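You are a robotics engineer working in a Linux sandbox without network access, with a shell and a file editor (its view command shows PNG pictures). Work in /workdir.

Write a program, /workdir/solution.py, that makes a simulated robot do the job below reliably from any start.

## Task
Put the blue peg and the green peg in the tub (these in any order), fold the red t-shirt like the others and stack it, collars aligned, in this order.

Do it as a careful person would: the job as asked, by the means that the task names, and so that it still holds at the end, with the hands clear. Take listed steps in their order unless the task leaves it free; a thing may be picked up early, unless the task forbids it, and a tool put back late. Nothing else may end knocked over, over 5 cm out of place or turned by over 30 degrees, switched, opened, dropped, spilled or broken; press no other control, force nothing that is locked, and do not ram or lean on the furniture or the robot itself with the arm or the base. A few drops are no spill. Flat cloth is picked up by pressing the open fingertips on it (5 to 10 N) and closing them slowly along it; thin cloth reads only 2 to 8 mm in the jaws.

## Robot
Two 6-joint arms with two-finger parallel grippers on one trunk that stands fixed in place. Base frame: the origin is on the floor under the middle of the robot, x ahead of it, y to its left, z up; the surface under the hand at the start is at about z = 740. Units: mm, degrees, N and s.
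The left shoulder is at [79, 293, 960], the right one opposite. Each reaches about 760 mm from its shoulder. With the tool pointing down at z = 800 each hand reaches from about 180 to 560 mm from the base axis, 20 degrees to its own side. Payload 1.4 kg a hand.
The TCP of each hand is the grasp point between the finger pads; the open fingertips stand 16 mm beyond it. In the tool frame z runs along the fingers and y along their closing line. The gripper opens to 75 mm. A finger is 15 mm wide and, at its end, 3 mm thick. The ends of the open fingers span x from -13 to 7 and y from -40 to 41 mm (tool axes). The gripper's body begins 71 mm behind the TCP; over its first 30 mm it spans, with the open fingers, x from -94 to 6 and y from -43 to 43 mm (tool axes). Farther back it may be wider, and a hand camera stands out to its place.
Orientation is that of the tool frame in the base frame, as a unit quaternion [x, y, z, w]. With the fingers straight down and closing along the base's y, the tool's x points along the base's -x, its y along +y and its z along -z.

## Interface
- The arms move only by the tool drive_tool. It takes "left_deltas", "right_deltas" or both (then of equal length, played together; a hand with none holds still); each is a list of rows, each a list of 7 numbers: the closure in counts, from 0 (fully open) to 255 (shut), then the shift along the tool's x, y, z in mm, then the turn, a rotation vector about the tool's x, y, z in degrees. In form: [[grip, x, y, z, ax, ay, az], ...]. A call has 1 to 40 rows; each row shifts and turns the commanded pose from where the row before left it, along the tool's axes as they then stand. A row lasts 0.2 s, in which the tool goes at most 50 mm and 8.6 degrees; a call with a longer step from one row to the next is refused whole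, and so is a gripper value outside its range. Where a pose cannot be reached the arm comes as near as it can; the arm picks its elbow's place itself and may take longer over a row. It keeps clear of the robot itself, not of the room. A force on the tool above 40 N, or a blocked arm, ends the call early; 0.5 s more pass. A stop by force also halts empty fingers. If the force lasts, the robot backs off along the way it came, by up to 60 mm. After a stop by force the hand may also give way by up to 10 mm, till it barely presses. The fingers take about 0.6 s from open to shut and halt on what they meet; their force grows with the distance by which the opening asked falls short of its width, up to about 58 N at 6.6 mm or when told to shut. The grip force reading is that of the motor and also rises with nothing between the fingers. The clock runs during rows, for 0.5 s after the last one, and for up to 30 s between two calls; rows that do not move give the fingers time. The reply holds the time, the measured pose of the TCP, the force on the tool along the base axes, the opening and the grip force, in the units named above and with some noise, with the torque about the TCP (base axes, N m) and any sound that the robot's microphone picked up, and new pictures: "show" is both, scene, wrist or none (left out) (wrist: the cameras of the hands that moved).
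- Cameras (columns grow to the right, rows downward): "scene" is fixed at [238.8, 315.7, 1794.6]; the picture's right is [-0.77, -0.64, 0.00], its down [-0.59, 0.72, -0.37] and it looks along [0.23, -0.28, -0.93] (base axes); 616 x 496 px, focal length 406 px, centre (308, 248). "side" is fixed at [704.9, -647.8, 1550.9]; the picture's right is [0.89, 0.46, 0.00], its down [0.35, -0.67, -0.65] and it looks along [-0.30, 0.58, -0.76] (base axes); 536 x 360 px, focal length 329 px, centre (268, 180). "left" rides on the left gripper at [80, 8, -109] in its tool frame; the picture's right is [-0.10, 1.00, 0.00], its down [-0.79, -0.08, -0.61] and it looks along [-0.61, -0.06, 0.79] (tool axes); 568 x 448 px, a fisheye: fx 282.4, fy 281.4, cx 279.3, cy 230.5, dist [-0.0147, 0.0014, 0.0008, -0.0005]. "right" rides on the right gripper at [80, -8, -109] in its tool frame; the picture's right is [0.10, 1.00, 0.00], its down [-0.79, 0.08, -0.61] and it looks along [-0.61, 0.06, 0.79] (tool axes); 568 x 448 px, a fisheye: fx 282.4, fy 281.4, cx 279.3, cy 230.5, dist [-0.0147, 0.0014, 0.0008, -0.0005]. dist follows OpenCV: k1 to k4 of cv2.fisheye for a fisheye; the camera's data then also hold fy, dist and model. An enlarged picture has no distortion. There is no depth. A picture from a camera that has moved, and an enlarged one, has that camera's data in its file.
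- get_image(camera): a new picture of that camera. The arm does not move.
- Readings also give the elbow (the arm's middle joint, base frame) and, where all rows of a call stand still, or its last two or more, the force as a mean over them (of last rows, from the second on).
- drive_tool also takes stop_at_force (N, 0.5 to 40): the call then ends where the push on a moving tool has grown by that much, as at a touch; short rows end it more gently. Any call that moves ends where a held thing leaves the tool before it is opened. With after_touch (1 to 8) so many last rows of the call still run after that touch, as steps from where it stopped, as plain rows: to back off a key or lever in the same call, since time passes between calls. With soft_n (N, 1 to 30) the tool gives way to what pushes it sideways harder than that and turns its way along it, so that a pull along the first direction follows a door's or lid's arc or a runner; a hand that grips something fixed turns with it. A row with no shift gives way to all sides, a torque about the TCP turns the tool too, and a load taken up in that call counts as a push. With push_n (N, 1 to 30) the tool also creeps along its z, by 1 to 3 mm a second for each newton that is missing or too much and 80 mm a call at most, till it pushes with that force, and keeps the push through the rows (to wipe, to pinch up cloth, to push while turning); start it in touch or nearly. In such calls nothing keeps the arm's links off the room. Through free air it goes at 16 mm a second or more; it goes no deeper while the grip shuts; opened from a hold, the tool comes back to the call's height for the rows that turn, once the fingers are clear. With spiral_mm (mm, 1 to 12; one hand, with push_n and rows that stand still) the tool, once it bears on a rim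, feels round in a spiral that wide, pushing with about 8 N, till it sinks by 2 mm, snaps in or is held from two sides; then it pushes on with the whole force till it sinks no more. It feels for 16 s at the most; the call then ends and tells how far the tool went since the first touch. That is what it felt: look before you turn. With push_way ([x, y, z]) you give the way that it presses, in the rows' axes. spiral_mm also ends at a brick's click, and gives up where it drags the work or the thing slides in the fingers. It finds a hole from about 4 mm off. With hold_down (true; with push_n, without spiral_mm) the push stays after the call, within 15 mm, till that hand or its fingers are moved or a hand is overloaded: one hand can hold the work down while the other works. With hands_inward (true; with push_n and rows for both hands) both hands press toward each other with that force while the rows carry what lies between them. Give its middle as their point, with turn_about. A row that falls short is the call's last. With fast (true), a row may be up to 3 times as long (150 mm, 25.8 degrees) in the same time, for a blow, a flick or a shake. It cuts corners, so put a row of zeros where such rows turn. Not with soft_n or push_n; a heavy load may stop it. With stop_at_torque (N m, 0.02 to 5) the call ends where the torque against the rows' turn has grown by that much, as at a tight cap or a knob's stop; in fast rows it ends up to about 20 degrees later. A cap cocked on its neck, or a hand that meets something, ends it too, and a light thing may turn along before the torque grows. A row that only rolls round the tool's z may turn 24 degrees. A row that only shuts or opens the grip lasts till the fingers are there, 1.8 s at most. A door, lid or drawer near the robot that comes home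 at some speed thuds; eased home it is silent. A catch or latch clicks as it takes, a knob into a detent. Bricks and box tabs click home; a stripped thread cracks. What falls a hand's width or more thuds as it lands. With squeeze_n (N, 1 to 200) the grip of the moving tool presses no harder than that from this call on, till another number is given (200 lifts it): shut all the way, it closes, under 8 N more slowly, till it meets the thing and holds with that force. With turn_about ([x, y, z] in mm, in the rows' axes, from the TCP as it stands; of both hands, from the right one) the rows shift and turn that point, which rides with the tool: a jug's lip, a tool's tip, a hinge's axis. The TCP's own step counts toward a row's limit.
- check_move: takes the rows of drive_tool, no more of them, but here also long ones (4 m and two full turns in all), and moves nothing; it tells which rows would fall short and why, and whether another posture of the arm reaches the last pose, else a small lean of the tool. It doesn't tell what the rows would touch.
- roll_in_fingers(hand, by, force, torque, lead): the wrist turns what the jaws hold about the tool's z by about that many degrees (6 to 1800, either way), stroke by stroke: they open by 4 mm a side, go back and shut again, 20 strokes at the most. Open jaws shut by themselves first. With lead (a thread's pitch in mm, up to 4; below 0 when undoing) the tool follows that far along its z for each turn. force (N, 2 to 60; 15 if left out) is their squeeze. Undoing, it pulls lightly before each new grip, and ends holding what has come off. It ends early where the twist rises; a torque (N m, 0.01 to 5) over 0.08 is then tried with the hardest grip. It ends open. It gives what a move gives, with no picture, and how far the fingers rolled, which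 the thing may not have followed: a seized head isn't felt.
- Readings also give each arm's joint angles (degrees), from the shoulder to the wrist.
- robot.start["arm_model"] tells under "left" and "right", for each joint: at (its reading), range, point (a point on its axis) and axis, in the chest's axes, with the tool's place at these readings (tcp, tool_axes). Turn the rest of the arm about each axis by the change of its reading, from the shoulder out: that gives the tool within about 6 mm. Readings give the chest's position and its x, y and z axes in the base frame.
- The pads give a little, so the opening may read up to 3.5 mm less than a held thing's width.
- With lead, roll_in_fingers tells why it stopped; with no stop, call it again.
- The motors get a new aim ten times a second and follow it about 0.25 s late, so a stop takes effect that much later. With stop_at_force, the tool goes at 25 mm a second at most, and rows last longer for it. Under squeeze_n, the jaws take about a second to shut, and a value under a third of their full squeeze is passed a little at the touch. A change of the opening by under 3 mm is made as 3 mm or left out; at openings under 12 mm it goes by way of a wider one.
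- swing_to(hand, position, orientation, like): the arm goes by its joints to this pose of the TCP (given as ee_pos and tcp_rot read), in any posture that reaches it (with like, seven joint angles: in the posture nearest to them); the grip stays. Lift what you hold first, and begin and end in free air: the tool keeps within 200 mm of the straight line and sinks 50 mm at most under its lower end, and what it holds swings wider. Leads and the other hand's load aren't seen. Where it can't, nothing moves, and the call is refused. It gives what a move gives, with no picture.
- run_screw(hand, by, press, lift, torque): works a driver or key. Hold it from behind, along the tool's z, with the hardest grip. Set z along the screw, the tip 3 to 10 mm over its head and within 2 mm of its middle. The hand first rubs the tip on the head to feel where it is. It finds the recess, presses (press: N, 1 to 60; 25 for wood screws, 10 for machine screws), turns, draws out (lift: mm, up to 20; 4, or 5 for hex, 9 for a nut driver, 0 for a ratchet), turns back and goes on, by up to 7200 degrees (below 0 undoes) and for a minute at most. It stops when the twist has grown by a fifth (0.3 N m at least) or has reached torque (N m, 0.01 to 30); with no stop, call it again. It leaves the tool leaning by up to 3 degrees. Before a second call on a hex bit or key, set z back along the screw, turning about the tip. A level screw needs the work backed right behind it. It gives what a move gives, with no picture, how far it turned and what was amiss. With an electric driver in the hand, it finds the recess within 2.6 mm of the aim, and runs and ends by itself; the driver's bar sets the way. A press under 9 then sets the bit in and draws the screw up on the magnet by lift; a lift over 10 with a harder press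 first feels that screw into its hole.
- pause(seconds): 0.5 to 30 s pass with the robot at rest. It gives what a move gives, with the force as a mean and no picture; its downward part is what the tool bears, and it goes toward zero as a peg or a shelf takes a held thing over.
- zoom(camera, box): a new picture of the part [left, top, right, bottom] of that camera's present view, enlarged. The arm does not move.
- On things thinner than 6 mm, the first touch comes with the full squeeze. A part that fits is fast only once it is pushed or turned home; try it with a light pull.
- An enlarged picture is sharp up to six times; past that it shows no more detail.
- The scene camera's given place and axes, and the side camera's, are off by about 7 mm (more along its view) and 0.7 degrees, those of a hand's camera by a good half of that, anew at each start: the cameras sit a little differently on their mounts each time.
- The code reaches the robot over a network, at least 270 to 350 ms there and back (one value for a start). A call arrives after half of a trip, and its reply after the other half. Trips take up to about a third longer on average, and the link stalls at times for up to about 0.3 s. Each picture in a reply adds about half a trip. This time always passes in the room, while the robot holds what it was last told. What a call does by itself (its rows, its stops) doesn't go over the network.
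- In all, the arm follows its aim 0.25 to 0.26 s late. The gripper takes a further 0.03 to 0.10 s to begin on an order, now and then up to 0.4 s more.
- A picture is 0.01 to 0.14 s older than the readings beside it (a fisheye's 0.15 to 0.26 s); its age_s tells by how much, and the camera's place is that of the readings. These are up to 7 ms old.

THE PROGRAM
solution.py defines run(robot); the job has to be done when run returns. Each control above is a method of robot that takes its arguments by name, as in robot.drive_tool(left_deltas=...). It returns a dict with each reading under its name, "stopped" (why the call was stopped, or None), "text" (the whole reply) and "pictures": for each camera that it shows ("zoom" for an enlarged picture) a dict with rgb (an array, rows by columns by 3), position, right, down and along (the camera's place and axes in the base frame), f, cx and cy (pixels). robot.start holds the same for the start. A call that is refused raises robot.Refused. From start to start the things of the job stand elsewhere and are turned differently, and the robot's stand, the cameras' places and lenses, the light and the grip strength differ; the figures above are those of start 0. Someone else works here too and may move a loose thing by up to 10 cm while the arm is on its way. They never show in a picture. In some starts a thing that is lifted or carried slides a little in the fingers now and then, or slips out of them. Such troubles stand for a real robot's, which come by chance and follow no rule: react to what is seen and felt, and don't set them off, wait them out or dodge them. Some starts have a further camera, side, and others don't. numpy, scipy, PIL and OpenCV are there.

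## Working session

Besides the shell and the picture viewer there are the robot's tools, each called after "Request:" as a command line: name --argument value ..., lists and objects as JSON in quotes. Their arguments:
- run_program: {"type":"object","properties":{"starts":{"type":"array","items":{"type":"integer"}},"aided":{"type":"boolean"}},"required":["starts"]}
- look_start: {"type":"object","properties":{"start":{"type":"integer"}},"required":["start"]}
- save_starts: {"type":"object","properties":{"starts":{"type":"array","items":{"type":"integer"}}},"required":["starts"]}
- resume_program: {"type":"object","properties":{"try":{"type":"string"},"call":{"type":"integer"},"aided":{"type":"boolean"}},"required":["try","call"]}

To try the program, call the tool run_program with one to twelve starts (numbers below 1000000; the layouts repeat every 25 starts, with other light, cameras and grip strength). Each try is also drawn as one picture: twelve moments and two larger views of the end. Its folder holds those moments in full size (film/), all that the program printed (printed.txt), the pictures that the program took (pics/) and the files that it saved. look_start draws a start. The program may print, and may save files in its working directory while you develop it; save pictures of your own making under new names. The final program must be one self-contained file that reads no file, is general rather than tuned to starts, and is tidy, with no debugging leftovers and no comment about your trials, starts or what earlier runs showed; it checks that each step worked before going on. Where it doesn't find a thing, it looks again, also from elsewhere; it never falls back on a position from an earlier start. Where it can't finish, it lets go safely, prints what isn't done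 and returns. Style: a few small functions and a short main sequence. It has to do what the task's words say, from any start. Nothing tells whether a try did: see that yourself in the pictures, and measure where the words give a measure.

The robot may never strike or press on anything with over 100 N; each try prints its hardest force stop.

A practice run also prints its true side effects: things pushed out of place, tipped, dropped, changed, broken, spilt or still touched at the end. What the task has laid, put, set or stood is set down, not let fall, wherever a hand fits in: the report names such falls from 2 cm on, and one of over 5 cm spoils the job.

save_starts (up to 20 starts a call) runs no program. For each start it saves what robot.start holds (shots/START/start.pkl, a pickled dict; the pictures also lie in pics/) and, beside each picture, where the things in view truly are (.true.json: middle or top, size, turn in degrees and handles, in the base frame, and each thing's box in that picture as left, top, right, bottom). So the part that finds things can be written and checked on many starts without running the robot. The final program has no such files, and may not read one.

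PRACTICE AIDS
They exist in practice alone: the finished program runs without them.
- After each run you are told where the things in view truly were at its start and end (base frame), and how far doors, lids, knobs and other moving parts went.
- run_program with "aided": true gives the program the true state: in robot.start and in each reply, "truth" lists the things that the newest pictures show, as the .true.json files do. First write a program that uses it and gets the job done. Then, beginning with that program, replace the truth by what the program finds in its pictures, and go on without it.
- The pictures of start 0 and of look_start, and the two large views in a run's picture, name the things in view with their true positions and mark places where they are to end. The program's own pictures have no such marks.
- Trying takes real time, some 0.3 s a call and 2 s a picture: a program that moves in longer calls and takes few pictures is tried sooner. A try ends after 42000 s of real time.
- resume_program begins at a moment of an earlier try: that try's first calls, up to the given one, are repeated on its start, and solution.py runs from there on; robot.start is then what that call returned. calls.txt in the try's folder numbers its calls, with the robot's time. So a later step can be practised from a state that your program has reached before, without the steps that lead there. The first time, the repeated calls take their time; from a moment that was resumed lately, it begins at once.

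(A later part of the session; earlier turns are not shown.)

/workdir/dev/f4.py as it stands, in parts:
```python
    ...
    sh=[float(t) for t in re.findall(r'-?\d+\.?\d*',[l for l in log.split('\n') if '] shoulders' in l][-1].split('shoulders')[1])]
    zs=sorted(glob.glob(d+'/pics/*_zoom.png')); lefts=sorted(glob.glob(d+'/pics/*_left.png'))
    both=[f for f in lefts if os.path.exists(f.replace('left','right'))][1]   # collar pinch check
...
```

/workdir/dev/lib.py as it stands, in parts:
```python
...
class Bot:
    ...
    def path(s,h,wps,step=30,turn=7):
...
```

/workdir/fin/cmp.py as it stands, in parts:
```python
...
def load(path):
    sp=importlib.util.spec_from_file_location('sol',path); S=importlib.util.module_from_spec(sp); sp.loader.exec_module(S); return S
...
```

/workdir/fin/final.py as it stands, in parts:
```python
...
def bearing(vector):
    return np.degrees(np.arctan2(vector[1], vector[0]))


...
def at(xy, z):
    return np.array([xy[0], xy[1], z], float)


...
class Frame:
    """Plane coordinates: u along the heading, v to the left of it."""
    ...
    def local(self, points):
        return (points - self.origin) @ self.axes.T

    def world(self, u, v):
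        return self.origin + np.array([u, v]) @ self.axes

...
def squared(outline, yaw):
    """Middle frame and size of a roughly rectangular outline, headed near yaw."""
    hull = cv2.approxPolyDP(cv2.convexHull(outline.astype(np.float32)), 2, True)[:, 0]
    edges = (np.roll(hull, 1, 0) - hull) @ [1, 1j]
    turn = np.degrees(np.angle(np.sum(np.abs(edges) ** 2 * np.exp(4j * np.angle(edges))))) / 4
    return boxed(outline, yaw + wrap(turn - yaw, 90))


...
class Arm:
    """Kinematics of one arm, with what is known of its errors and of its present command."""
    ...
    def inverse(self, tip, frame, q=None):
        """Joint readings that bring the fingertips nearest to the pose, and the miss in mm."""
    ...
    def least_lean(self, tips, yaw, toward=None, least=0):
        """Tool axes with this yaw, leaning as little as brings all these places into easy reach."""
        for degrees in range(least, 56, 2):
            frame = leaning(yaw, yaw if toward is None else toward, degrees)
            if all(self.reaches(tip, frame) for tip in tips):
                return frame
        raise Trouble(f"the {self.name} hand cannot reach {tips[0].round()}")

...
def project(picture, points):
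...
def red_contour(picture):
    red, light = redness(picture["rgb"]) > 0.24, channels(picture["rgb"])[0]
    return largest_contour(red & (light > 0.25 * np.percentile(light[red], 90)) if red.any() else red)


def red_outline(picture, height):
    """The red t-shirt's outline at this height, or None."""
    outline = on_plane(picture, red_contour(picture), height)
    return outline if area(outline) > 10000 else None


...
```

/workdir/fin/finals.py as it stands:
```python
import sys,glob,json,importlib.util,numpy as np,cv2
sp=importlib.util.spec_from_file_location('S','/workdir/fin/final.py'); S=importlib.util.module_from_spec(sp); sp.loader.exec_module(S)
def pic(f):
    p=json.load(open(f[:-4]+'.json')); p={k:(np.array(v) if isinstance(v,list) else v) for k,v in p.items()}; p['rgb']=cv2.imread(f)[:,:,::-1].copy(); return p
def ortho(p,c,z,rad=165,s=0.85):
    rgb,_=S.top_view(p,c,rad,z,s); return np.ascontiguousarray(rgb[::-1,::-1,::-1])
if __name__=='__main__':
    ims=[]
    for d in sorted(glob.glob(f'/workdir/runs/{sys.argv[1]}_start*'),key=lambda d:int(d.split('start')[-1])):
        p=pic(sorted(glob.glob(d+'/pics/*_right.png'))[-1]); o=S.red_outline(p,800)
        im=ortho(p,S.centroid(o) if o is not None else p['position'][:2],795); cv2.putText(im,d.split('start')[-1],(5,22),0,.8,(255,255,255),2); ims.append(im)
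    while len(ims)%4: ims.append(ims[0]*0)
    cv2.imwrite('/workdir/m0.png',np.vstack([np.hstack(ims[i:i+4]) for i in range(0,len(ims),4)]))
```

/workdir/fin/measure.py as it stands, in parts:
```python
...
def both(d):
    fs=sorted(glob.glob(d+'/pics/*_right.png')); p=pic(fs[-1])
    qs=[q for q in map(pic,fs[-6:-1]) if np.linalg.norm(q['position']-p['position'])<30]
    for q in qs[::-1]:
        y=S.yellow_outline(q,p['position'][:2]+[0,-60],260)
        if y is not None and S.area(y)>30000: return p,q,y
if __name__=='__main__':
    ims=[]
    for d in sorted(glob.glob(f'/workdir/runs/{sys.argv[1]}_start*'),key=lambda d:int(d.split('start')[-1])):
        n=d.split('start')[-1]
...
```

View /workdir/m0.png

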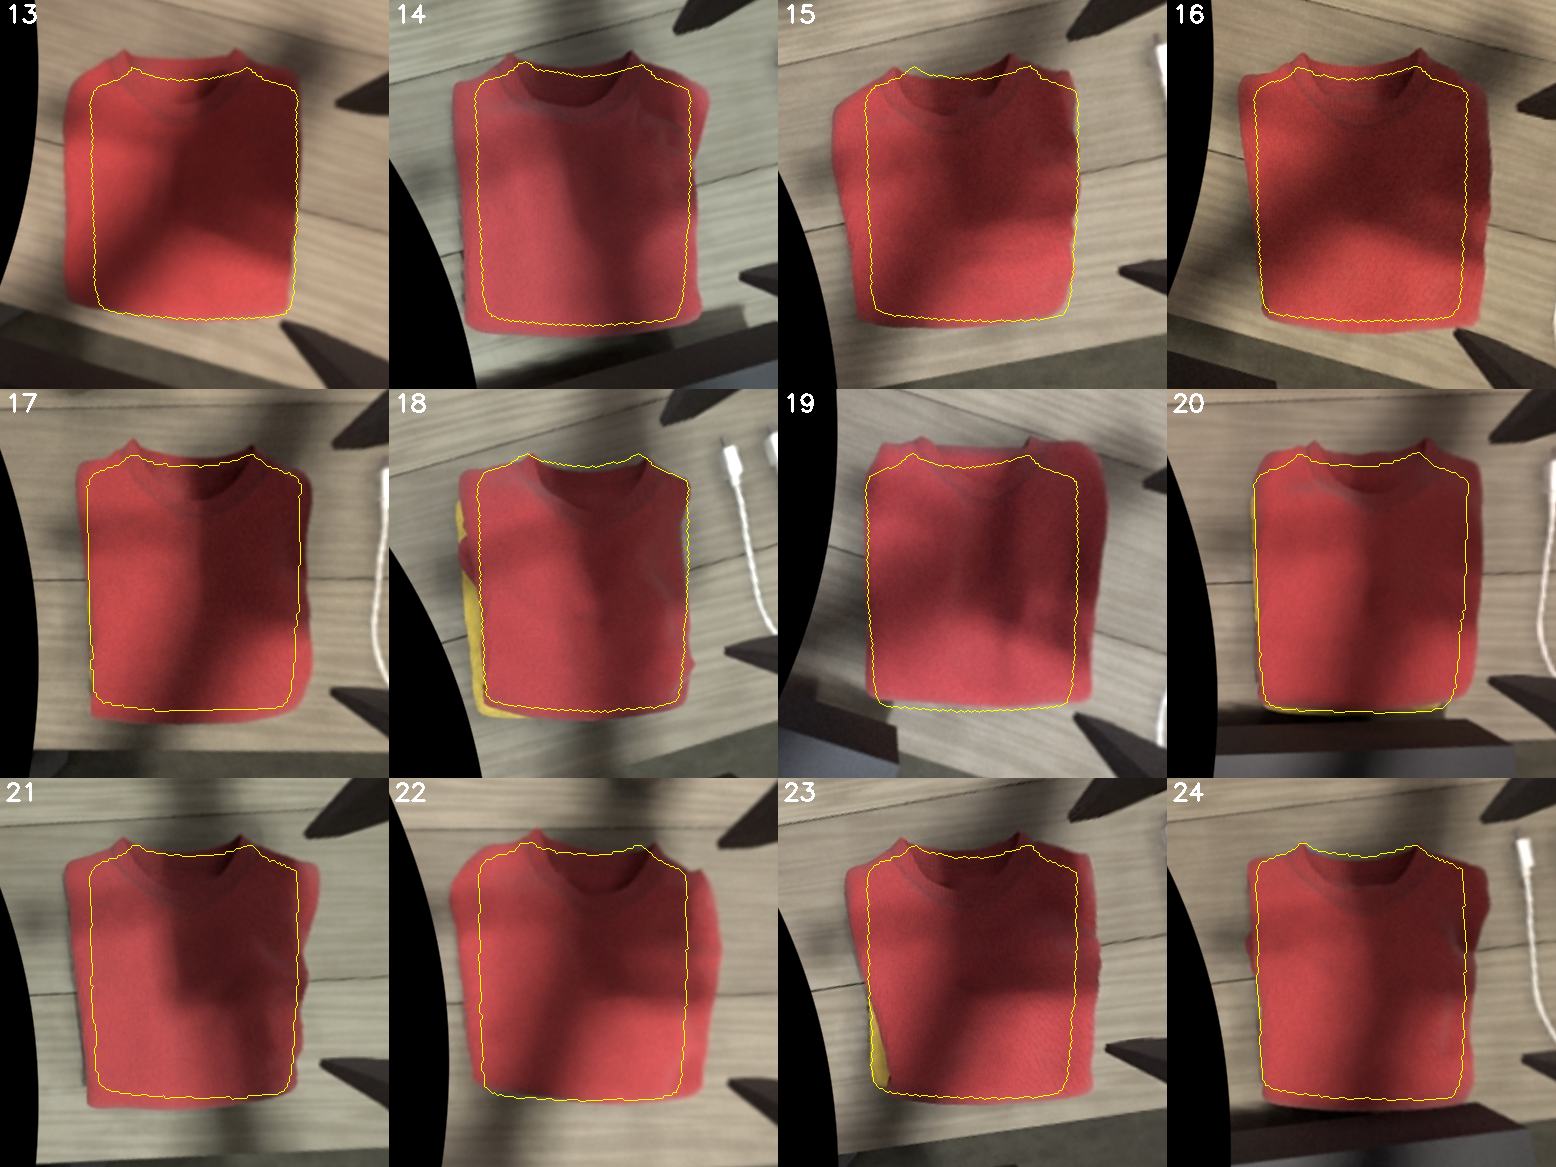

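```bash
cd /workdir/fin; python3 - <<'EOF'
import json,glob,numpy as np,cv2
from measure import S,pic,both
for n in (0,1,5):
    for t in json.load(open(f'/workdir/shots/{n}/pics/000_scene.true.json'))['things']:
        if 'yellow t' in t['name'] or 'blue t' in t['name']: print({k:v for k,v in t.items()})
ims=[]
for n in (14,17,20,22):
    p,q,y=both(f'/workdir/runs/028_start{n}')
    f,size=max((S.squared(y,a) for a in (0,90)),key=lambda b:b[1][0]); Y=f.local(y)
    for P,z in ((q,774),(p,793)):
        k=np.arange(150,-150,-.77); X=f.origin+np.dstack(np.meshgrid(k,k,indexing='ij'))@f.axes
        im=cv2.remap(P['rgb'],S.project(P,np.dstack([X,np.full(X.shape[:2],z)])).astype(np.float32),None,1)[:,:,::-1].copy()
        cv2.rectangle(im,(int((150-94.5)/.77),int((150-114.5)/.77)),(int((150+94.5)/.77),int((150+114.5)/.77)),(255,255,0),1); ims.append(im)
    print(n,q['position'],p['position'],f.origin)
cv2.imwrite('/workdir/m0.png',np.vstack([np.hstack(ims[0::2]),np.hstack(ims[1::2])]))
EOF
```

```text
{'name': 'folded yellow t-shirt', 'centre': [339.0, -402.0, 771.0], 'size': [189.0, 229.0, 21.0], 'yaw': -86.0, 'tilt': 0, 'foot_top_z': [761.0, 782.0], 'box': [412, 166, 485, 228]}
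{'name': 'folded blue t-shirt', 'centre': [352.0, -407.0, 750.0], 'size': [189.0, 229.0, 21.0], 'yaw': -89.0, 'tilt': 0, 'foot_top_z': [738.0, 762.0], 'box': [422, 208, 454, 227]}
{'name': 'folded yellow t-shirt', 'centre': [276.0, -421.0, 771.0], 'size': [189.0, 229.0, 21.0], 'yaw': -91.0, 'tilt': 0, 'foot_top_z': [761.0, 782.0], 'box': [235, 72, 322, 147]}
{'name': 'folded blue t-shirt', 'centre': [287.0, -430.0, 750.0], 'size': [189.0, 229.0, 21.0], 'yaw': -93.0, 'tilt': 0, 'foot_top_z': [738.0, 762.0], 'box': [234, 104, 319, 150]}
{'name': 'folded yellow t-shirt', 'centre': [272.0, -333.0, 771.0], 'size': [189.0, 229.0, 21.0], 'yaw': -92.0, 'tilt': 0, 'foot_top_z': [761.0, 782.0], 'box': [101, 302, 214, 418]}
{'name': 'folded blue t-shirt', 'centre': [282.0, -344.0, 750.0], 'size': [189.0, 229.0, 21.0], 'yaw': -95.0, 'tilt': 0, 'foot_top_z': [738.0, 762.0], 'box': [141, 306, 217, 420]}
14 [ 289. -222. 1122.] [ 290. -223. 1120.] [ 314. -295.]
17 [ 369. -319. 1113.] [ 371. -322. 1114.] [ 385. -411.]
20 [ 258. -266. 1115.] [ 259. -266. 1113.] [ 300. -349.]
22 [ 360. -294. 1117.] [ 362. -296. 1117.] [ 354. -353.]
```

View /workdir/m0.png

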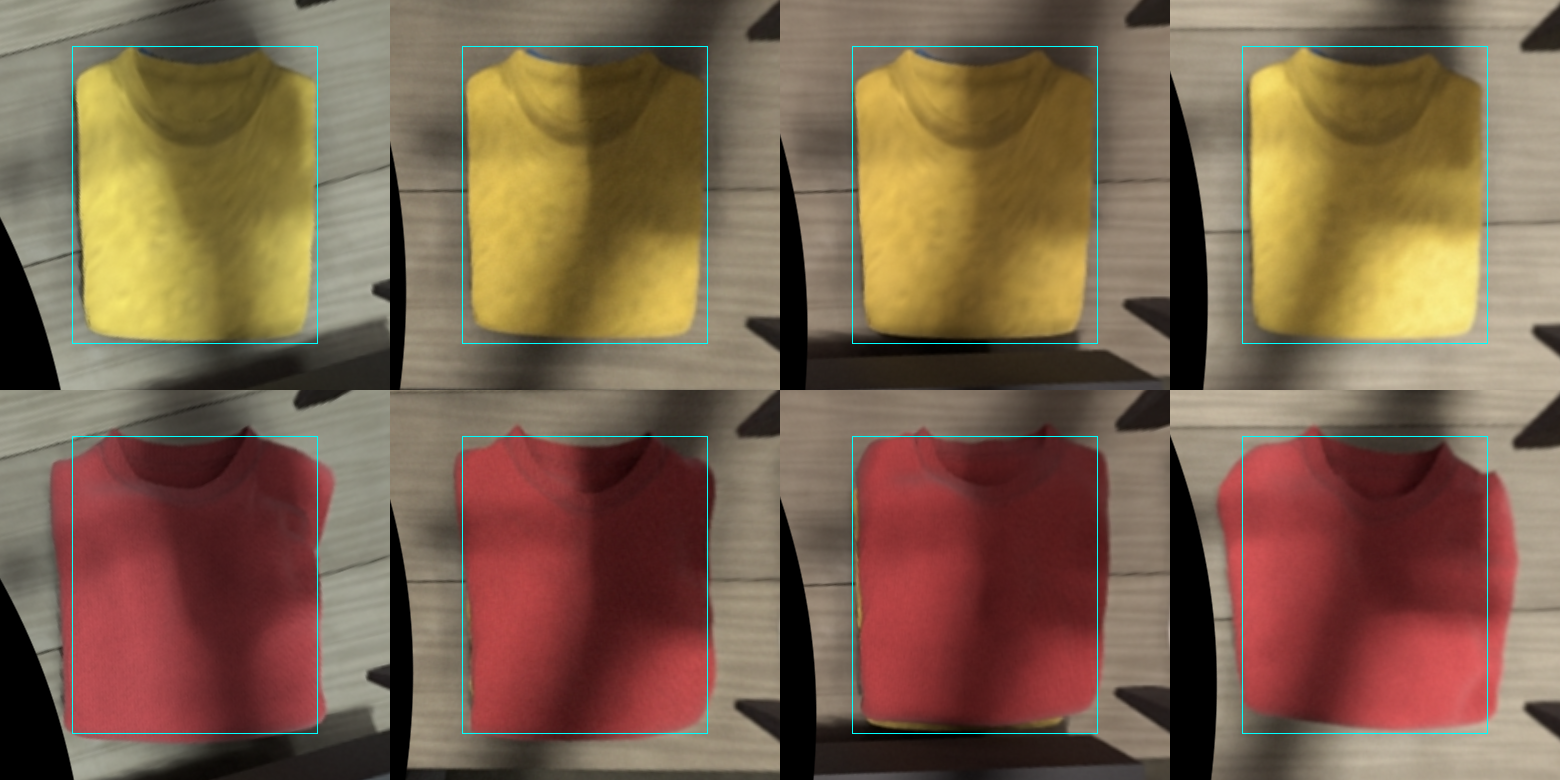

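```bash
cd /workdir/fin; cat > stages.py <<'EOF'
import sys,glob,numpy as np,cv2
from measure import S,pic,both
np.set_printoptions(precision=0,suppress=True,linewidth=200)
def prof(o,yaw,collar_low,ds=(30,45,70,100,150,200)):
    f,size=S.squared(o,yaw); u,v=f.local(o).T; u=u-u.min() if collar_low else u.max()-u
    return f,size,np.array([np.ptp(v[abs(u-d)<4]) if (abs(u-d)<4).any() else 0 for d in ds])
def view(p,f,z,rad=150,s=1.15,ru=None):
    k=np.arange(rad,-rad,-s); ku=k if ru is None else np.arange(ru,-ru,-s); X=f.origin+np.dstack(np.meshgrid(ku,k,indexing='ij'))@f.axes
    im=cv2.remap(p['rgb'],S.project(p,np.dstack([X,np.full(X.shape[:2],z)])).astype(np.float32),None,1)[:,:,::-1].copy()
    im=np.clip(im*(200/np.percentile(im[80:-80,80:-80,2],90)),0,255).astype(np.uint8)
    for v in (-94.5,94.5): cv2.line(im,(int((rad-v)/s),0),(int((rad-v)/s),im.shape[0]),(255,255,0),1)
    return im
def stages(d):
    zs=[(f,pic(f)) for f in sorted(glob.glob(d+'/pics/*_zoom.png'))[-16:]]; strip=pk=None
    for f,p in zs:
        o=S.red_outline(p,748)
        if o is None: continue
        fr,size=S.squared(o,0)
        if size[0]>400 and size[1]<260: strip=p
        if size[0]<280 and size[1]<260 and fr.origin[1]>-150 and strip is not None: pk=p
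    return strip,pk
if __name__=='__main__':
  cols=[]; T=[]
  for d in sorted(glob.glob(f'/workdir/runs/{sys.argv[1]}_start*'),key=lambda d:int(d.split('start')[-1])):
    n=d.split('start')[-1]
    try:
        strip,pk=stages(d); p=pic(sorted(glob.glob(d+'/pics/*_right.png'))[-1])
        a=prof(S.red_outline(strip,748),0,True,(30,45,70,100,150,200,300,400)); b=prof(S.red_outline(pk,756),0,False); c=prof(S.red_outline(p,795),0,False)
    except Exception as e: print(n,'failed',e); continue
    print(n,'strip',a[2],'packet',b[2],b[1],'pile',c[2],c[1]); T.append(np.r_[a[2],b[2],c[2]])
    col=np.vstack([view(strip,a[0],748,ru=240),view(pk,b[0],756),view(p,c[0],795)]); cv2.putText(col,n,(5,22),0,.8,(255,255,255),2); cols.append(col)
  print('mean',np.mean(T,0)); print('sd',np.std(T,0))
  cv2.imwrite('/workdir/m0.png',np.hstack(cols[:6])); cv2.imwrite('/workdir/m1.png',np.hstack(cols[6:] or cols))
EOF
python3 stages.py 027; python3 stages.py 028
```

```text
225 strip [188. 185. 182. 180. 177. 176. 169. 152.] packet [190. 188. 189. 189. 186. 183.] [241. 191.] pile [185. 186. 184. 184. 189. 185.] [240. 195.]
226 strip [186. 186. 182. 179. 174. 170. 164. 151.] packet [187. 188. 182. 180. 182. 181.] [235. 188.] pile [208. 208. 207. 204. 195. 187.] [230. 210.]
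227 strip [183. 183. 181. 180. 180. 180. 179. 176.] packet [183. 180. 187. 191. 196. 198.] [238. 199.] pile [199. 201. 204. 200. 195. 196.] [236. 207.]
228 strip [179. 178. 180. 180. 175. 174. 171. 164.] packet [175. 177. 181. 187. 193. 194.] [225. 196.] pile [195. 200. 198. 193. 193. 192.] [218. 200.]
229 strip [195. 193. 189. 184. 176. 172. 158. 133.] packet [203. 216. 210. 199. 182. 169.] [229. 216.] pile [202. 201. 199. 204. 198. 185.] [234. 208.]
230 strip [181. 183. 185. 183. 177. 171. 154. 137.] packet [187. 186. 185. 189. 188. 183.] [237. 193.] pile [195. 194. 186. 184. 188. 193.] [219. 197.]
231 strip [186. 186. 184. 181. 175. 171. 161. 153.] packet [180. 182. 182. 185. 183. 180.] [242. 185.] pile [183. 187. 189. 183. 175. 166.] [230. 190.]
232 strip [184. 185. 185. 185. 183. 181. 178. 172.] packet [181. 181. 179. 181. 188. 192.] [238. 195.] pile [197. 199. 198. 191. 192. 191.] [231. 203.]
233 strip [177. 177. 177. 176. 172. 169. 172. 166.] packet [188. 186. 182. 189. 194. 197.] [237. 200.] pile [196. 208. 214. 204. 197. 200.] [223. 216.]
234 strip [193. 191. 187. 178. 174. 174. 167. 157.] packet [185. 184. 184. 184. 187. 186.] [239. 193.] pile [203. 212. 209. 203. 192. 179.] [230. 216.]
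235 strip [183. 184. 183. 181. 176. 173. 162. 141.] packet [182. 180. 178. 181. 183. 183.] [229. 185.] pile [187. 186. 183. 179. 181. 175.] [225. 187.]
236 strip [181. 183. 183. 183. 175. 168. 165. 151.] packet [185. 183. 175. 175. 183. 182.] [245. 187.] pile [170. 174. 174. 171. 182. 184.] [229. 191.]
mean [185. 184. 183. 181. 176. 173. 167. 154. 186. 186. 185. 186. 187. 186. 193. 196. 195. 192. 190. 186.]
sd [ 5.  4.  3.  3.  3.  4.  7. 13.  7. 10.  8.  6.  5.  8. 10. 11. 12. 11.  7.  9.]
13 strip [189. 190. 190. 189. 182. 178. 174. 171.] packet [182. 185. 181. 181. 186. 194.] [236. 198.] pile [190. 194. 199. 197. 192. 189.] [228. 199.]
14 strip [190. 190. 188. 186. 179. 175. 162. 145.] packet [191. 189. 187. 186. 188. 188.] [237. 192.] pile [210. 214. 207. 197. 195. 195.] [239. 214.]
15 strip [182. 180. 178. 176. 173. 174. 171. 155.] packet [182. 180. 181. 186. 185. 181.] [245. 188.] pile [201. 204. 203. 201. 188. 179.] [224. 207.]
16 strip [193. 191. 189. 185. 175. 172. 162. 150.] packet [184. 186. 184. 184. 180. 181.] [231. 186.] pile [195. 207. 206. 204. 196. 185.] [239. 208.]
17 strip [183. 183. 181. 176. 170. 168. 158. 145.] packet [180. 182. 176. 174. 180. 185.] [238. 186.] pile [190. 196. 193. 186. 183. 183.] [239. 197.]
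18 strip [185. 187. 190. 187. 178. 173. 162. 139.] packet [185. 176. 176. 175. 178. 179.] [231. 187.] pile [190. 188. 184. 181. 173. 170.] [225. 195.]
19 strip [178. 181. 183. 183. 181. 179. 178. 171.] packet [184. 183. 184. 189. 191. 191.] [220. 201.] pile [198. 203. 203. 197. 191. 189.] [225. 204.]
20 strip [185. 189. 186. 184. 177. 173. 166. 155.] packet [173. 173. 169. 171. 179. 173.] [233. 180.] pile [186. 189. 187. 189. 184. 180.] [229. 191.]
21 strip [193. 190. 186. 178. 172. 169. 160. 144.] packet [194. 192. 183. 185. 181. 178.] [239. 194.] pile [211. 211. 203. 193. 183. 174.] [227. 212.]
22 strip [180. 184. 188. 183. 179. 180. 177. 170.] packet [179. 189. 198. 202. 201. 195.] [233. 203.] pile [188. 217. 222. 220. 207. 194.] [229. 228.]
23 strip [188. 188. 185. 182. 171. 171. 162. 140.] packet [195. 193. 186. 184. 179. 176.] [240. 195.] pile [205. 206. 206. 202. 184. 170.] [228. 208.]
24 strip [187. 186. 183. 179. 166. 161. 150. 124.] packet [184. 186. 180. 201. 181. 175.] [238. 212.] pile [200. 201. 192. 187. 174. 175.] [225. 204.]
mean [186. 187. 186. 182. 175. 173. 165. 151. 184. 184. 182. 185. 184. 183. 197. 202. 200. 196. 188. 182.]
sd [ 5.  4.  3.  4.  5.  5.  8. 14.  6.  6.  7.  9.  6.  7.  8.  9. 10. 10.  9.  8.]
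```

View /workdir/m0.png

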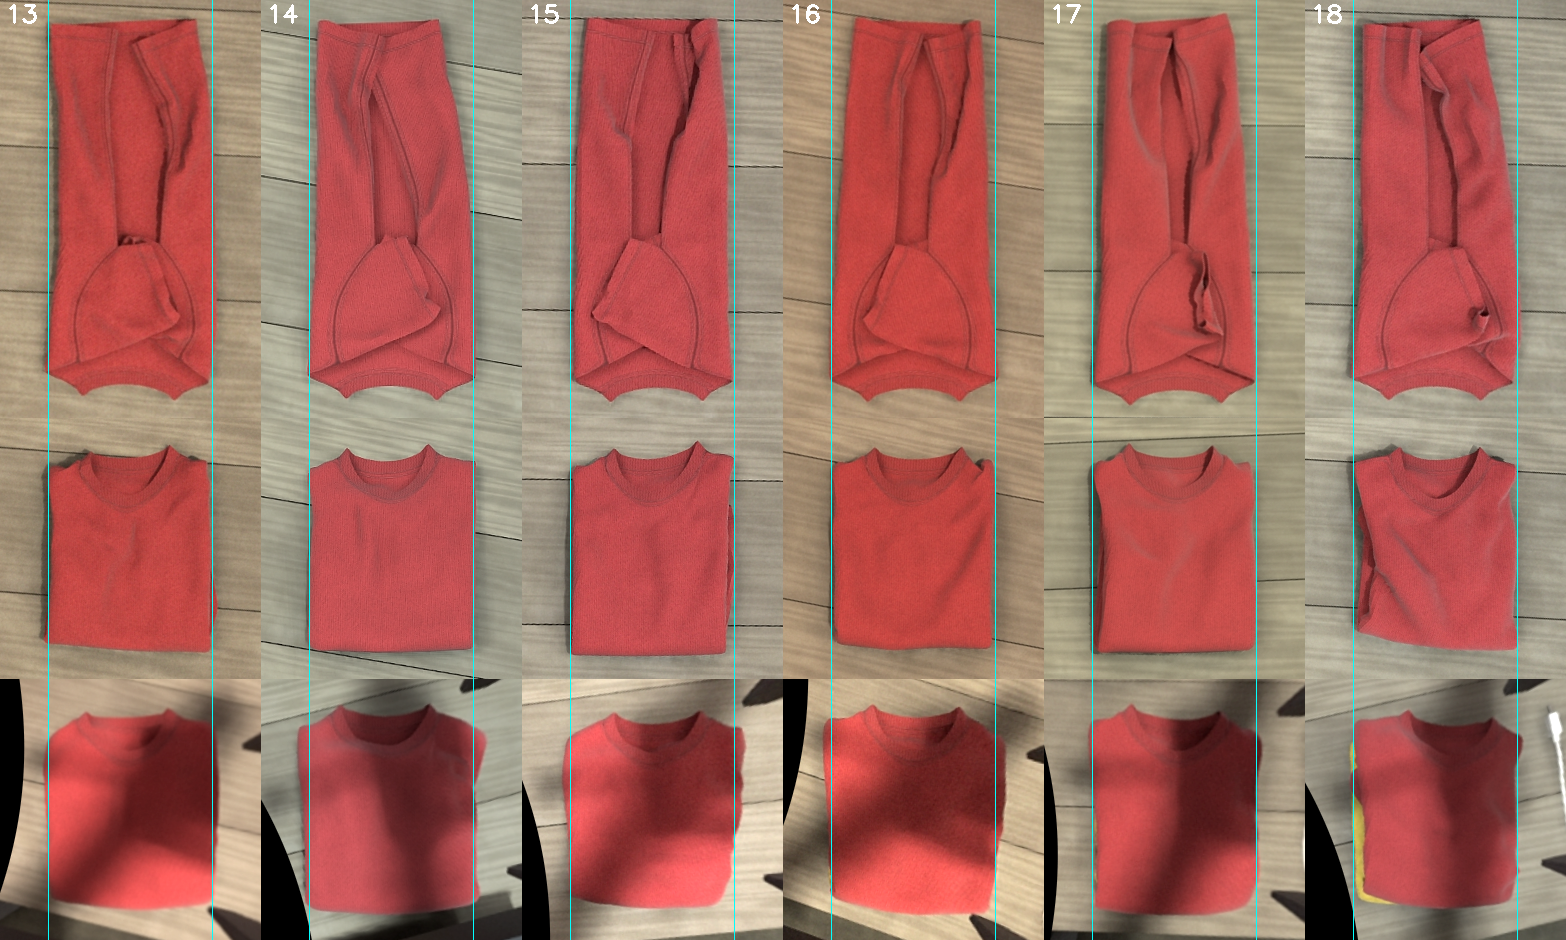

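View /workdir/m1.png

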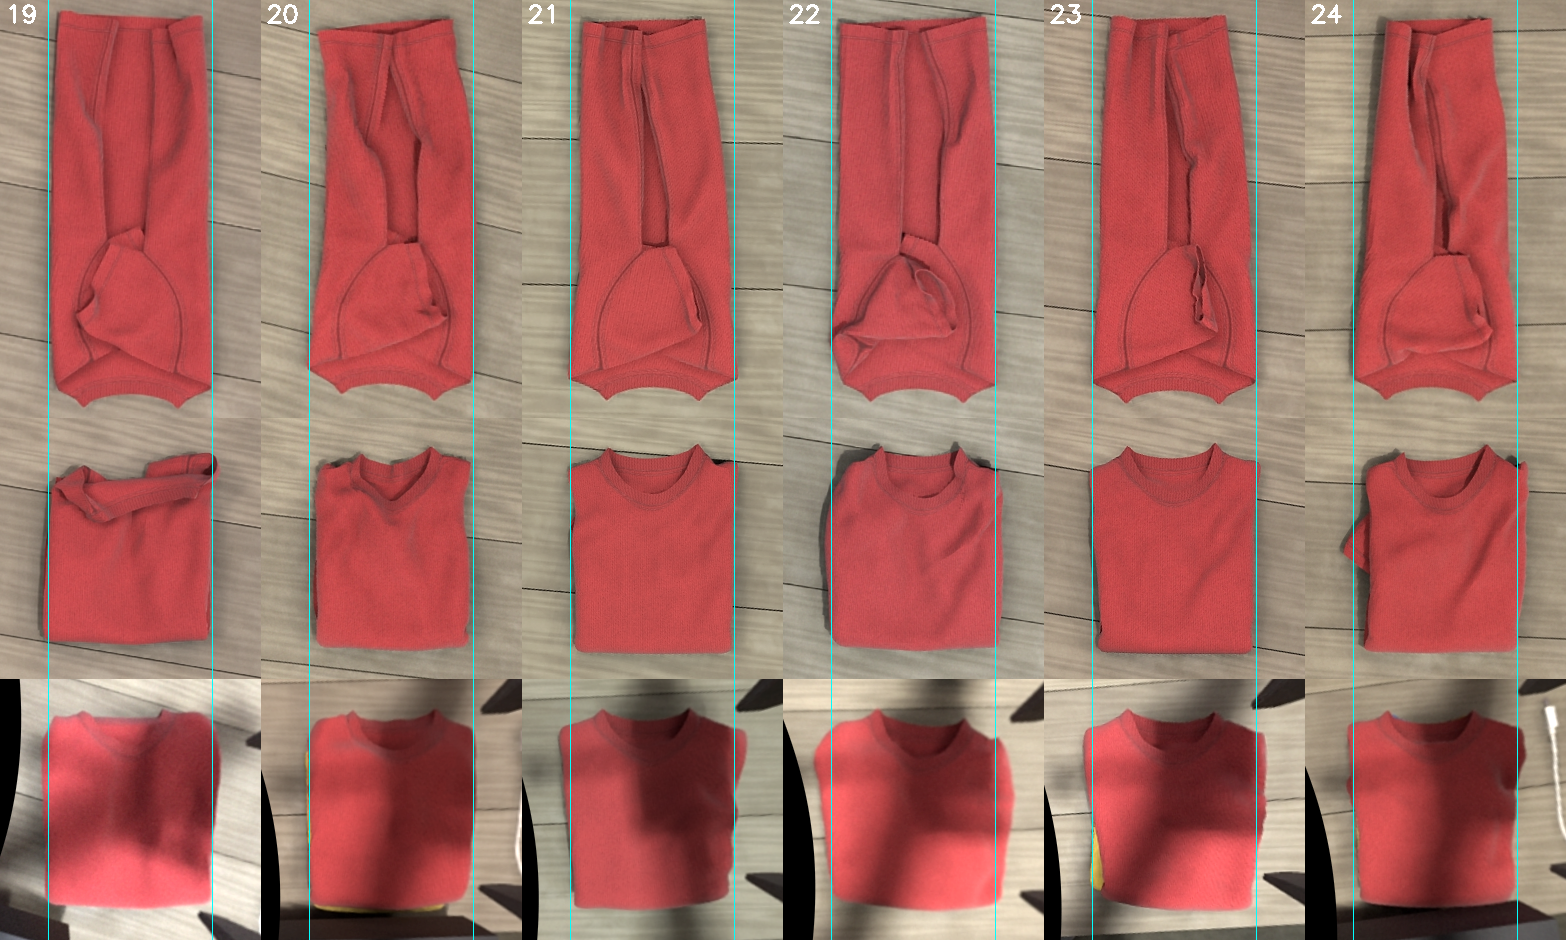

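```bash
cd /workdir/fin; cat > pats.py <<'EOF'
import sys,glob,numpy as np,cv2
from stages import *
def up(p,k=4):
    return dict(p,rgb=cv2.resize(p['rgb'],None,fx=k,fy=k,interpolation=cv2.INTER_CUBIC),f=p['f']*k,cx=p['cx']*k+(k-1)/2,cy=p['cy']*k+(k-1)/2)
cols=[];T=[]
for d in sorted(glob.glob('/workdir/runs/027_start*')):
    fs=sorted(glob.glob(d+'/pics/*_scene.png')); a,b=[up(pic(f)) for f in fs[-2:]]; z=pic(sorted(glob.glob(d+'/pics/*_zoom.png'))[-1]); h=pic(sorted(glob.glob(d+'/pics/*_right.png'))[-1])
    R=[prof(S.red_outline(p,795),0,False) for p in (z,a,b,h)]
    print(d[-3:],*[r[2] for r in R]); T.append(np.concatenate([r[2] for r in R]))
    cols.append(np.vstack([view(p,r[0],795) for p,r in zip((z,b,h),(R[0],R[2],R[3]))]))
print(np.mean(T,0).reshape(4,-1))
cv2.imwrite('/workdir/m0.png',np.hstack([cols[i] for i in (1,2,3,7,9,11)]))
EOF
python3 pats.py
```

```text
225 [185. 187. 187. 183. 191. 186.] [186. 188. 189. 184. 192. 187.] [187. 187. 186. 186. 189. 187.] [185. 186. 184. 184. 189. 185.]
226 [203. 200. 197. 196. 192. 192.] [204. 200. 199. 196. 192. 196.] [205. 202. 200. 199. 193. 193.] [208. 208. 207. 204. 195. 187.]
227 [205. 203. 198. 192. 187. 191.] [204. 205. 200. 196. 189. 194.] [206. 207. 203. 201. 193. 193.] [199. 201. 204. 200. 195. 196.]
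228 [202. 206. 206. 201. 196. 197.] [205. 208. 208. 203. 196. 196.] [205. 209. 208. 203. 198. 195.] [195. 200. 198. 193. 193. 192.]
229 [184. 187. 185. 186. 188. 179.] [185. 187. 185. 188. 188. 183.] [194. 195. 188. 196. 189. 178.] [202. 201. 199. 204. 198. 185.]
230 [201. 204. 197. 186. 186. 195.] [202. 204. 199. 185. 187. 195.] [208. 205. 195. 192. 188. 190.] [195. 194. 186. 184. 188. 193.]
231 [187. 194. 197. 188. 183. 183.] [190. 195. 199. 188. 184. 183.] [192. 196. 200. 196. 181. 180.] [183. 187. 189. 183. 175. 166.]
232 [201. 202. 199. 196. 196. 194.] [203. 203. 200. 197. 197. 193.] [205. 203. 200. 196. 196. 195.] [197. 199. 198. 191. 192. 191.]
233 [199. 206. 216. 202. 203. 204.] [201. 209. 216. 203. 203. 204.] [199. 207. 216. 207. 198. 201.] [196. 208. 214. 204. 197. 200.]
234 [206. 212. 206. 202. 200. 189.] [207. 213. 208. 204. 200. 194.] [208. 212. 209. 206. 202. 187.] [203. 212. 209. 203. 192. 179.]
235 [196. 195. 188. 183. 179. 152.] [197. 196. 190. 184. 182. 155.] [198. 196. 189. 191. 183. 156.] [187. 186. 183. 179. 181. 175.]
236 [185. 190. 189. 182. 182. 190.] [187. 192. 189. 183. 184. 190.] [191. 191. 189. 186. 191. 193.] [170. 174. 174. 171. 182. 184.]
[[196. 199. 197. 191. 190. 188.]
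 [197. 200. 198. 193. 191. 189.]
 [200. 201. 199. 197. 192. 187.]
 [193. 196. 195. 192. 190. 186.]]
```

View /workdir/m0.png

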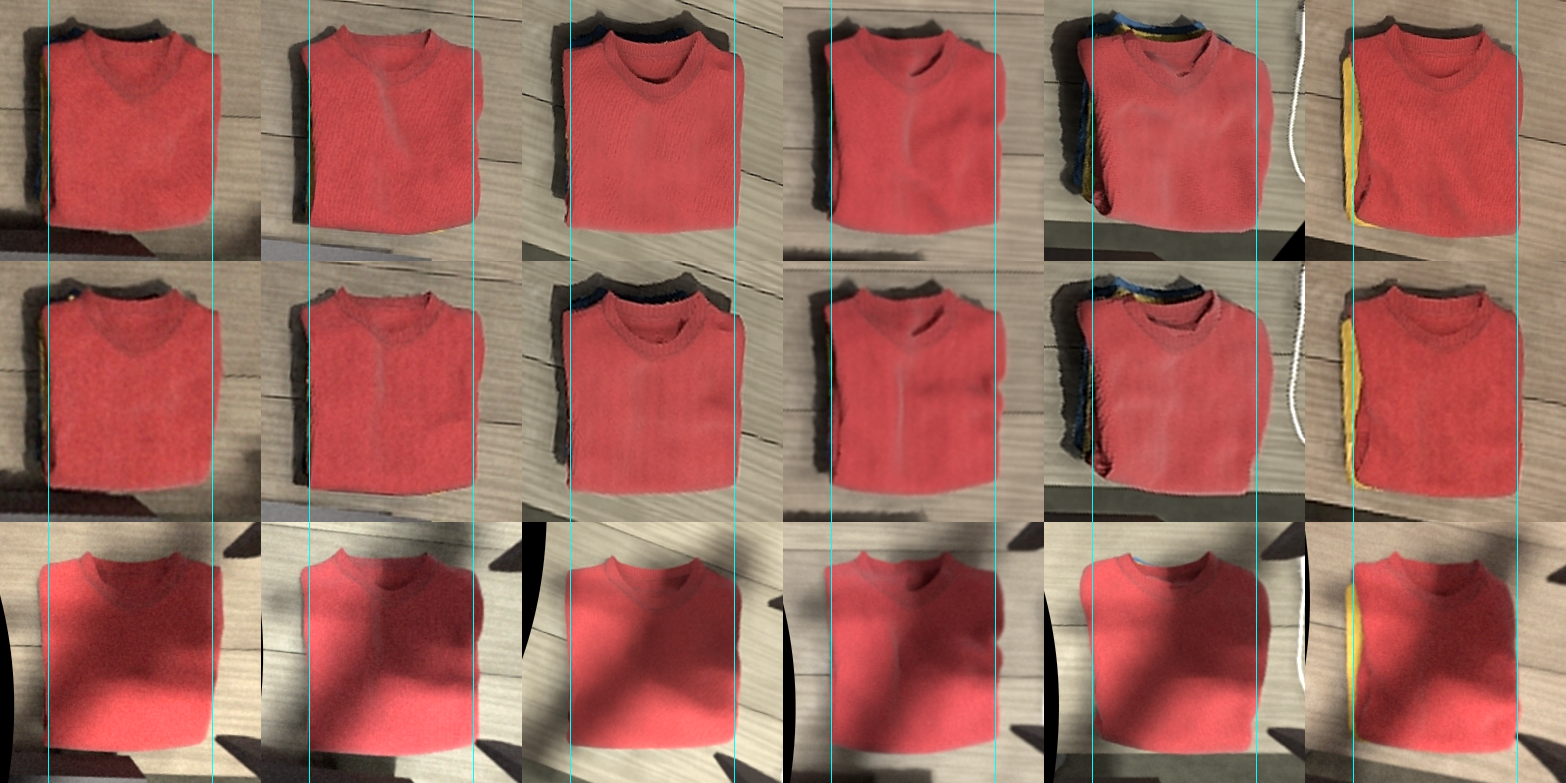

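```bash
cd /workdir/fin; cat > seq.py <<'EOF'
import sys,glob,numpy as np,cv2
from stages import *
rows=[]
for n in sys.argv[2:]:
    d=f'/workdir/runs/{sys.argv[1]}_start{n}'; ims=[]
    zs=[pic(f) for f in sorted(glob.glob(d+'/pics/*_zoom.png'))]
    strip,pk=stages(d); f=S.squared(S.red_outline(strip,748),0)[0]
    k=[i for i,p in enumerate(zs) if p['rgb'].shape==strip['rgb'].shape and (p['rgb']==strip['rgb']).all()][0]
    for p in zs[k-3:k+2]+[pk]:
        ims.append(view(p,f,748,rad=205,s=1.55,ru=255))
    r=np.hstack(ims); cv2.putText(r,n,(5,22),0,.8,(255,255,255),2); rows.append(r)
cv2.imwrite('/workdir/m0.png',np.vstack(rows))
EOF
python3 seq.py 028 22 24 18 19
```

```text
(no output)
```

View /workdir/m0.png

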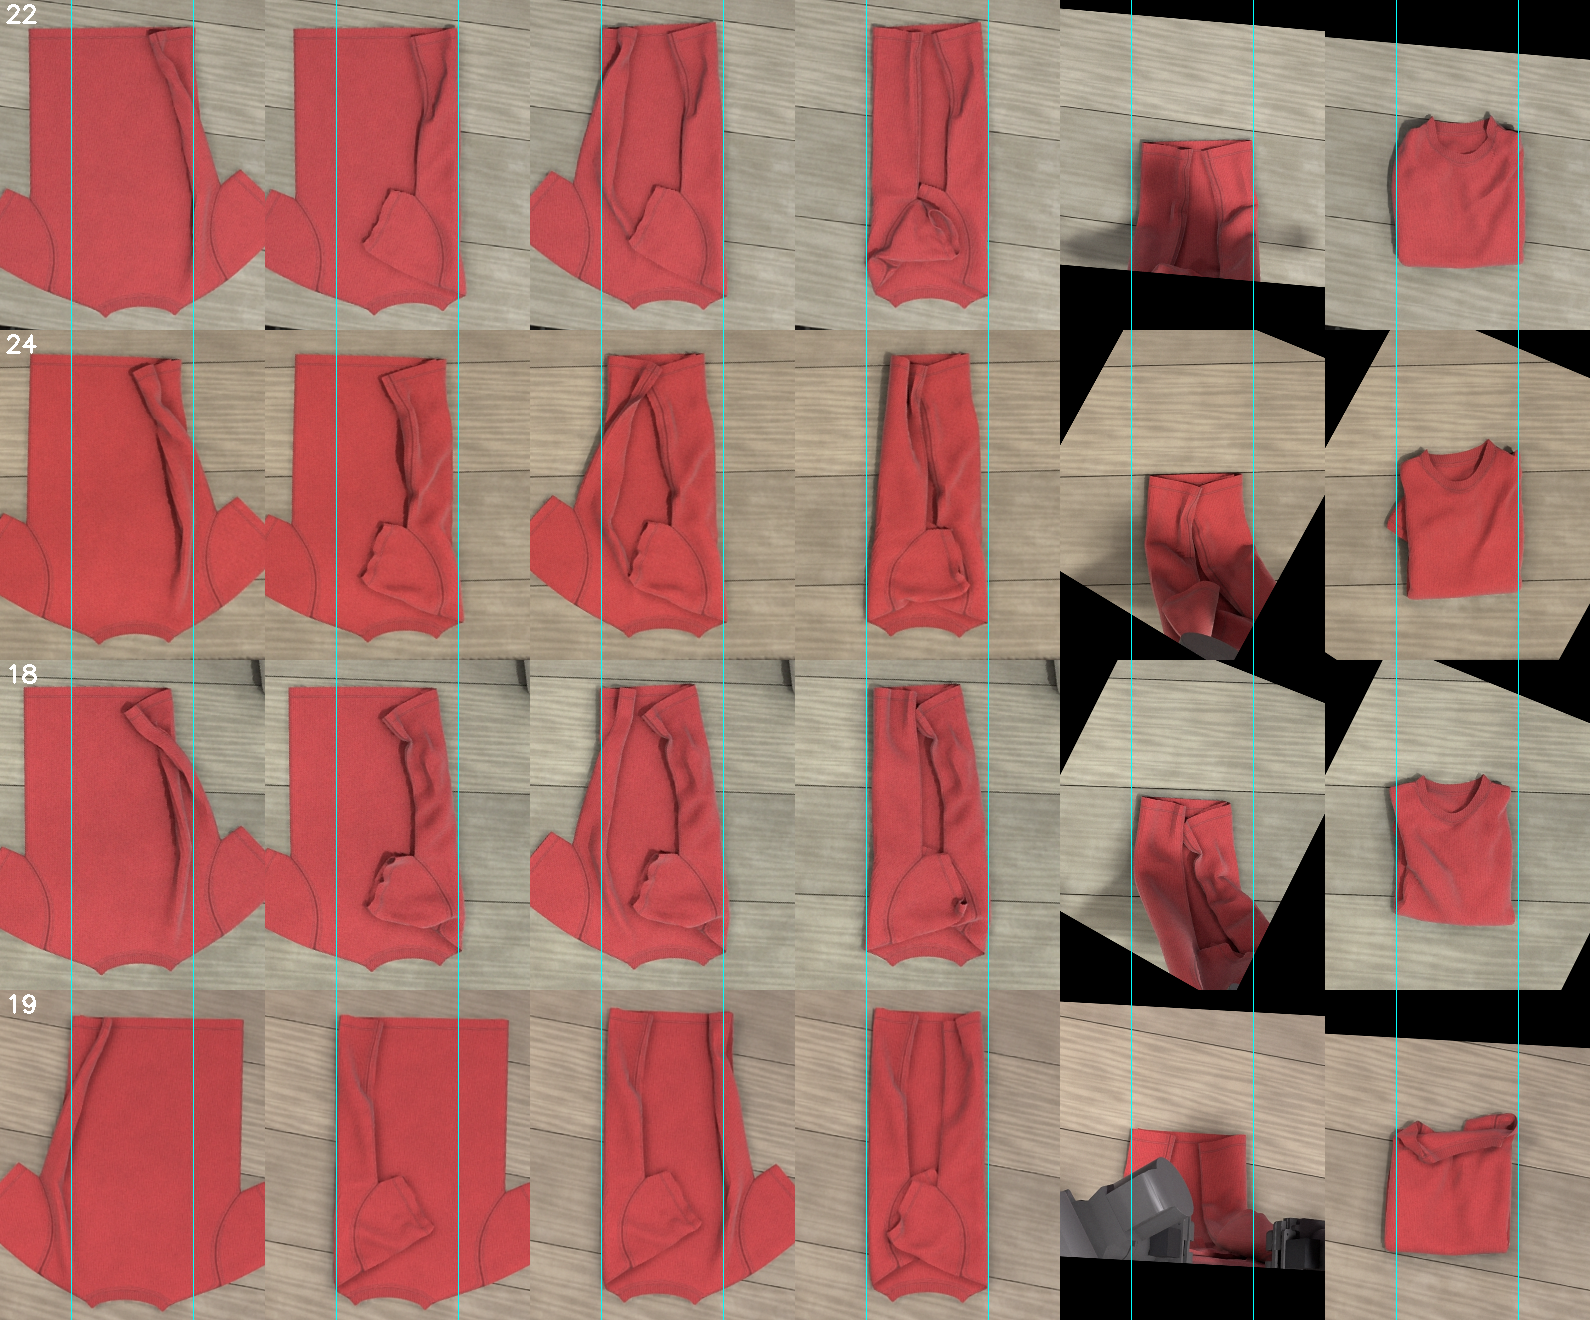

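```bash
cd /workdir/fin; python3 - <<'EOF'
import pickle,glob,numpy as np
from stages import *
st=pickle.load(open('/workdir/shots/0/start.pkl','rb')); a=S.Arm('right',st); print(np.degrees(a.limits).round())
import sys; sys.path.insert(0,'/workdir/dev'); from mock import PILES
PILES=PILES+[(329,-399,14),(308,-305,-16),(341,-475,-13),(337,-460,14),(386,-397,-2),(355,-360,-18),(299,-457,17),(280,-342,-3),(354,-241,-4),(369,-374,-4),(332,-420,-11),(287,-355,-9)]
for x,y,yaw in PILES:
    f=S.Frame((x,y),yaw); out=[]
    for side in (1,-1):
        for u in (55,-35):
            tips=[S.at(f.world(u,side*v),z) for v,z in ((85,788),(135,788),(135,850))]
            try: fr=a.least_lean(tips,yaw+90*side,S.bearing(tips[0][:2]-a.base)); out.append('%d/%d'%(np.degrees(np.arccos(-fr[2,2])),np.degrees(a.inverse(tips[0],fr)[0][5])))
            except S.Trouble: out.append('X')
    for yw in (-90,90):
        tip=S.at((x,y),990)
        try: fr=a.least_lean([tip],yw,S.bearing(tip[:2]-a.base)); out.append('v%d/%d'%(np.degrees(np.arccos(-fr[2,2])),np.degrees(a.inverse(tip,fr)[0][5])))
        except S.Trouble: out.append('X')
    print((x,y,yaw),out)
EOF
```

```text
[[-148.  173.]
 [ -88.  118.]
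 [  18.  175.]
 [ -88.   88.]
 [   2.  178.]
 [-118.  118.]]
(339, -402, 4) ['0/-88', '0/-88', '0/52', '0/43', 'v0/62', 'v0/-101']
(276, -421, -1) ['0/-87', '0/-86', '0/47', '0/36', 'v0/52', 'v0/-109']
(298, -392, 3) ['0/-85', '0/-82', '0/50', '0/40', 'v0/60', 'v0/-101']
(355, -392, 20) ['0/-100', '0/-105', '0/43', '0/33', 'v0/65', 'v0/-99']
(289, -352, 10) ['0/-82', '0/-78', '0/50', '0/39', 'v0/67', 'v0/-91']
(272, -333, -2) ['0/-68', '0/-59', '0/60', '0/49', 'v0/70', 'v0/-87']
(347, -464, -20) ['0/-79', '0/-75', '0/64', '0/57', 'v0/54', 'v0/-112']
(319, -392, 0) ['0/-83', '0/-80', '0/54', '0/45', 'v0/62', 'v0/-100']
(291, -449, 12) ['0/-104', '0/-112', '0/37', '0/26', 'v0/50', 'v0/-114']
(311, -453, -2) ['0/-92', '0/-93', '0/48', '0/39', 'v0/51', 'v0/-113']
(342, -431, 6) ['0/-95', '0/-97', '0/48', '0/38', 'v0/58', 'v0/-107']
(327, -391, 11) ['0/-92', '0/-93', '0/48', '0/37', 'v0/63', 'v0/-99']
(290, -488, 23) ['X', 'X', '0/26', '0/14', 'v0/44', 'X']
(329, -399, 14) ['0/-96', '0/-99', '0/45', '0/34', 'v0/62', 'v0/-101']
(308, -305, -16) ['0/-56', '0/-46', '0/77', '0/72', 'v0/78', 'v0/-81']
(341, -475, -13) ['0/-86', '0/-85', '0/57', '0/49', 'v0/52', 'v0/-114']
(337, -460, 14) ['0/-108', '3/-114', '0/39', '0/29', 'v0/53', 'v0/-112']
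(386, -397, -2) ['0/-83', '0/-81', '0/60', '0/53', 'v0/66', 'v0/-99']
(355, -360, -18) ['0/-65', '0/-58', '0/75', '0/70', 'v0/70', 'v0/-93']
(299, -457, 17) ['0/-110', 'X', '0/34', '0/22', 'v0/49', 'v3/-114']
(280, -342, -3) ['0/-70', '0/-62', '0/60', '0/49', 'v0/68', 'v0/-89']
(354, -241, -4) ['0/-58', '0/-50', '0/81', '0/78', 'v0/92', 'v0/-70']
(369, -374, -4) ['0/-78', '0/-74', '0/63', '0/56', 'v0/69', 'v0/-95']
(332, -420, -11) ['0/-79', '0/-76', '0/60', '0/52', 'v0/58', 'v0/-105']
(287, -355, -9) ['0/-69', '0/-60', '0/62', '0/53', 'v0/66', 'v0/-92']
```

```bash
cd /workdir/fin; cat > flips.py <<'EOF'
import glob,numpy as np,cv2,re
from stages import *
ims=[]
for d in sorted(glob.glob('/workdir/runs/02[5-8]_start*')):
    zs=[pic(f) for f in sorted(glob.glob(d+'/pics/*_zoom.png'))[-12:]]; last=None
    for p in zs:
        o=S.red_outline(p,754)
        if o is None: continue
        box,size=S.squared(o,0)
        if size.max()>290 or box.origin[1]<-150 or size.prod()<30000: continue
        edge=S.red_contour(p)
        if edge.min()<2 or (np.array(p['rgb'].shape[1::-1])-edge.max(0)).min()<3: continue
        u,v=box.local(o).T; crease=np.percentile(u[(u<0)&(abs(v)<60)],30); u=u-crease
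        tips=[u[(s*v>25)&(s*v<70)].max() for s in (1,-1)]; mid=u[(abs(v)<12)&(u>100)].mean(); sh=[u[(s*v>72)].max() for s in (1,-1)]
        if last is not None and abs(last-min(tips))<4: continue
        last=min(tips); ims.append((min(tips),d[14:].replace('_start',' '),u.max(),mid,sh,view(p,box,754,rad=140,s=1.45)))
ims.sort(key=lambda t:t[0]); out=[]
for t in ims[:32]:
    im=t[-1]; cv2.putText(im,'%s %d %d %d'%(t[1],t[0],t[2],t[3]),(2,14),0,.45,(255,255,255),1); out.append(im)
cv2.imwrite('/workdir/m0.png',np.vstack([np.hstack(out[i:i+8]) for i in range(0,32,8)])); print(len(ims),[int(t[0]) for t in ims])
EOF
python3 flips.py
```

```text
66 [146, 151, 178, 181, 182, 186, 188, 190, 190, 191, 192, 192, 194, 195, 199, 199, 201, 204, 209, 210, 211, 211, 212, 215, 217, 217, 218, 220, 221, 222, 222, 222, 223, 223, 225, 226, 226, 226, 227, 227, 227, 227, 228, 228, 228, 228, 228, 229, 230, 230, 230, 230, 231, 231, 232, 232, 232, 233, 233, 233, 233, 235, 235, 236, 237, 239]
```

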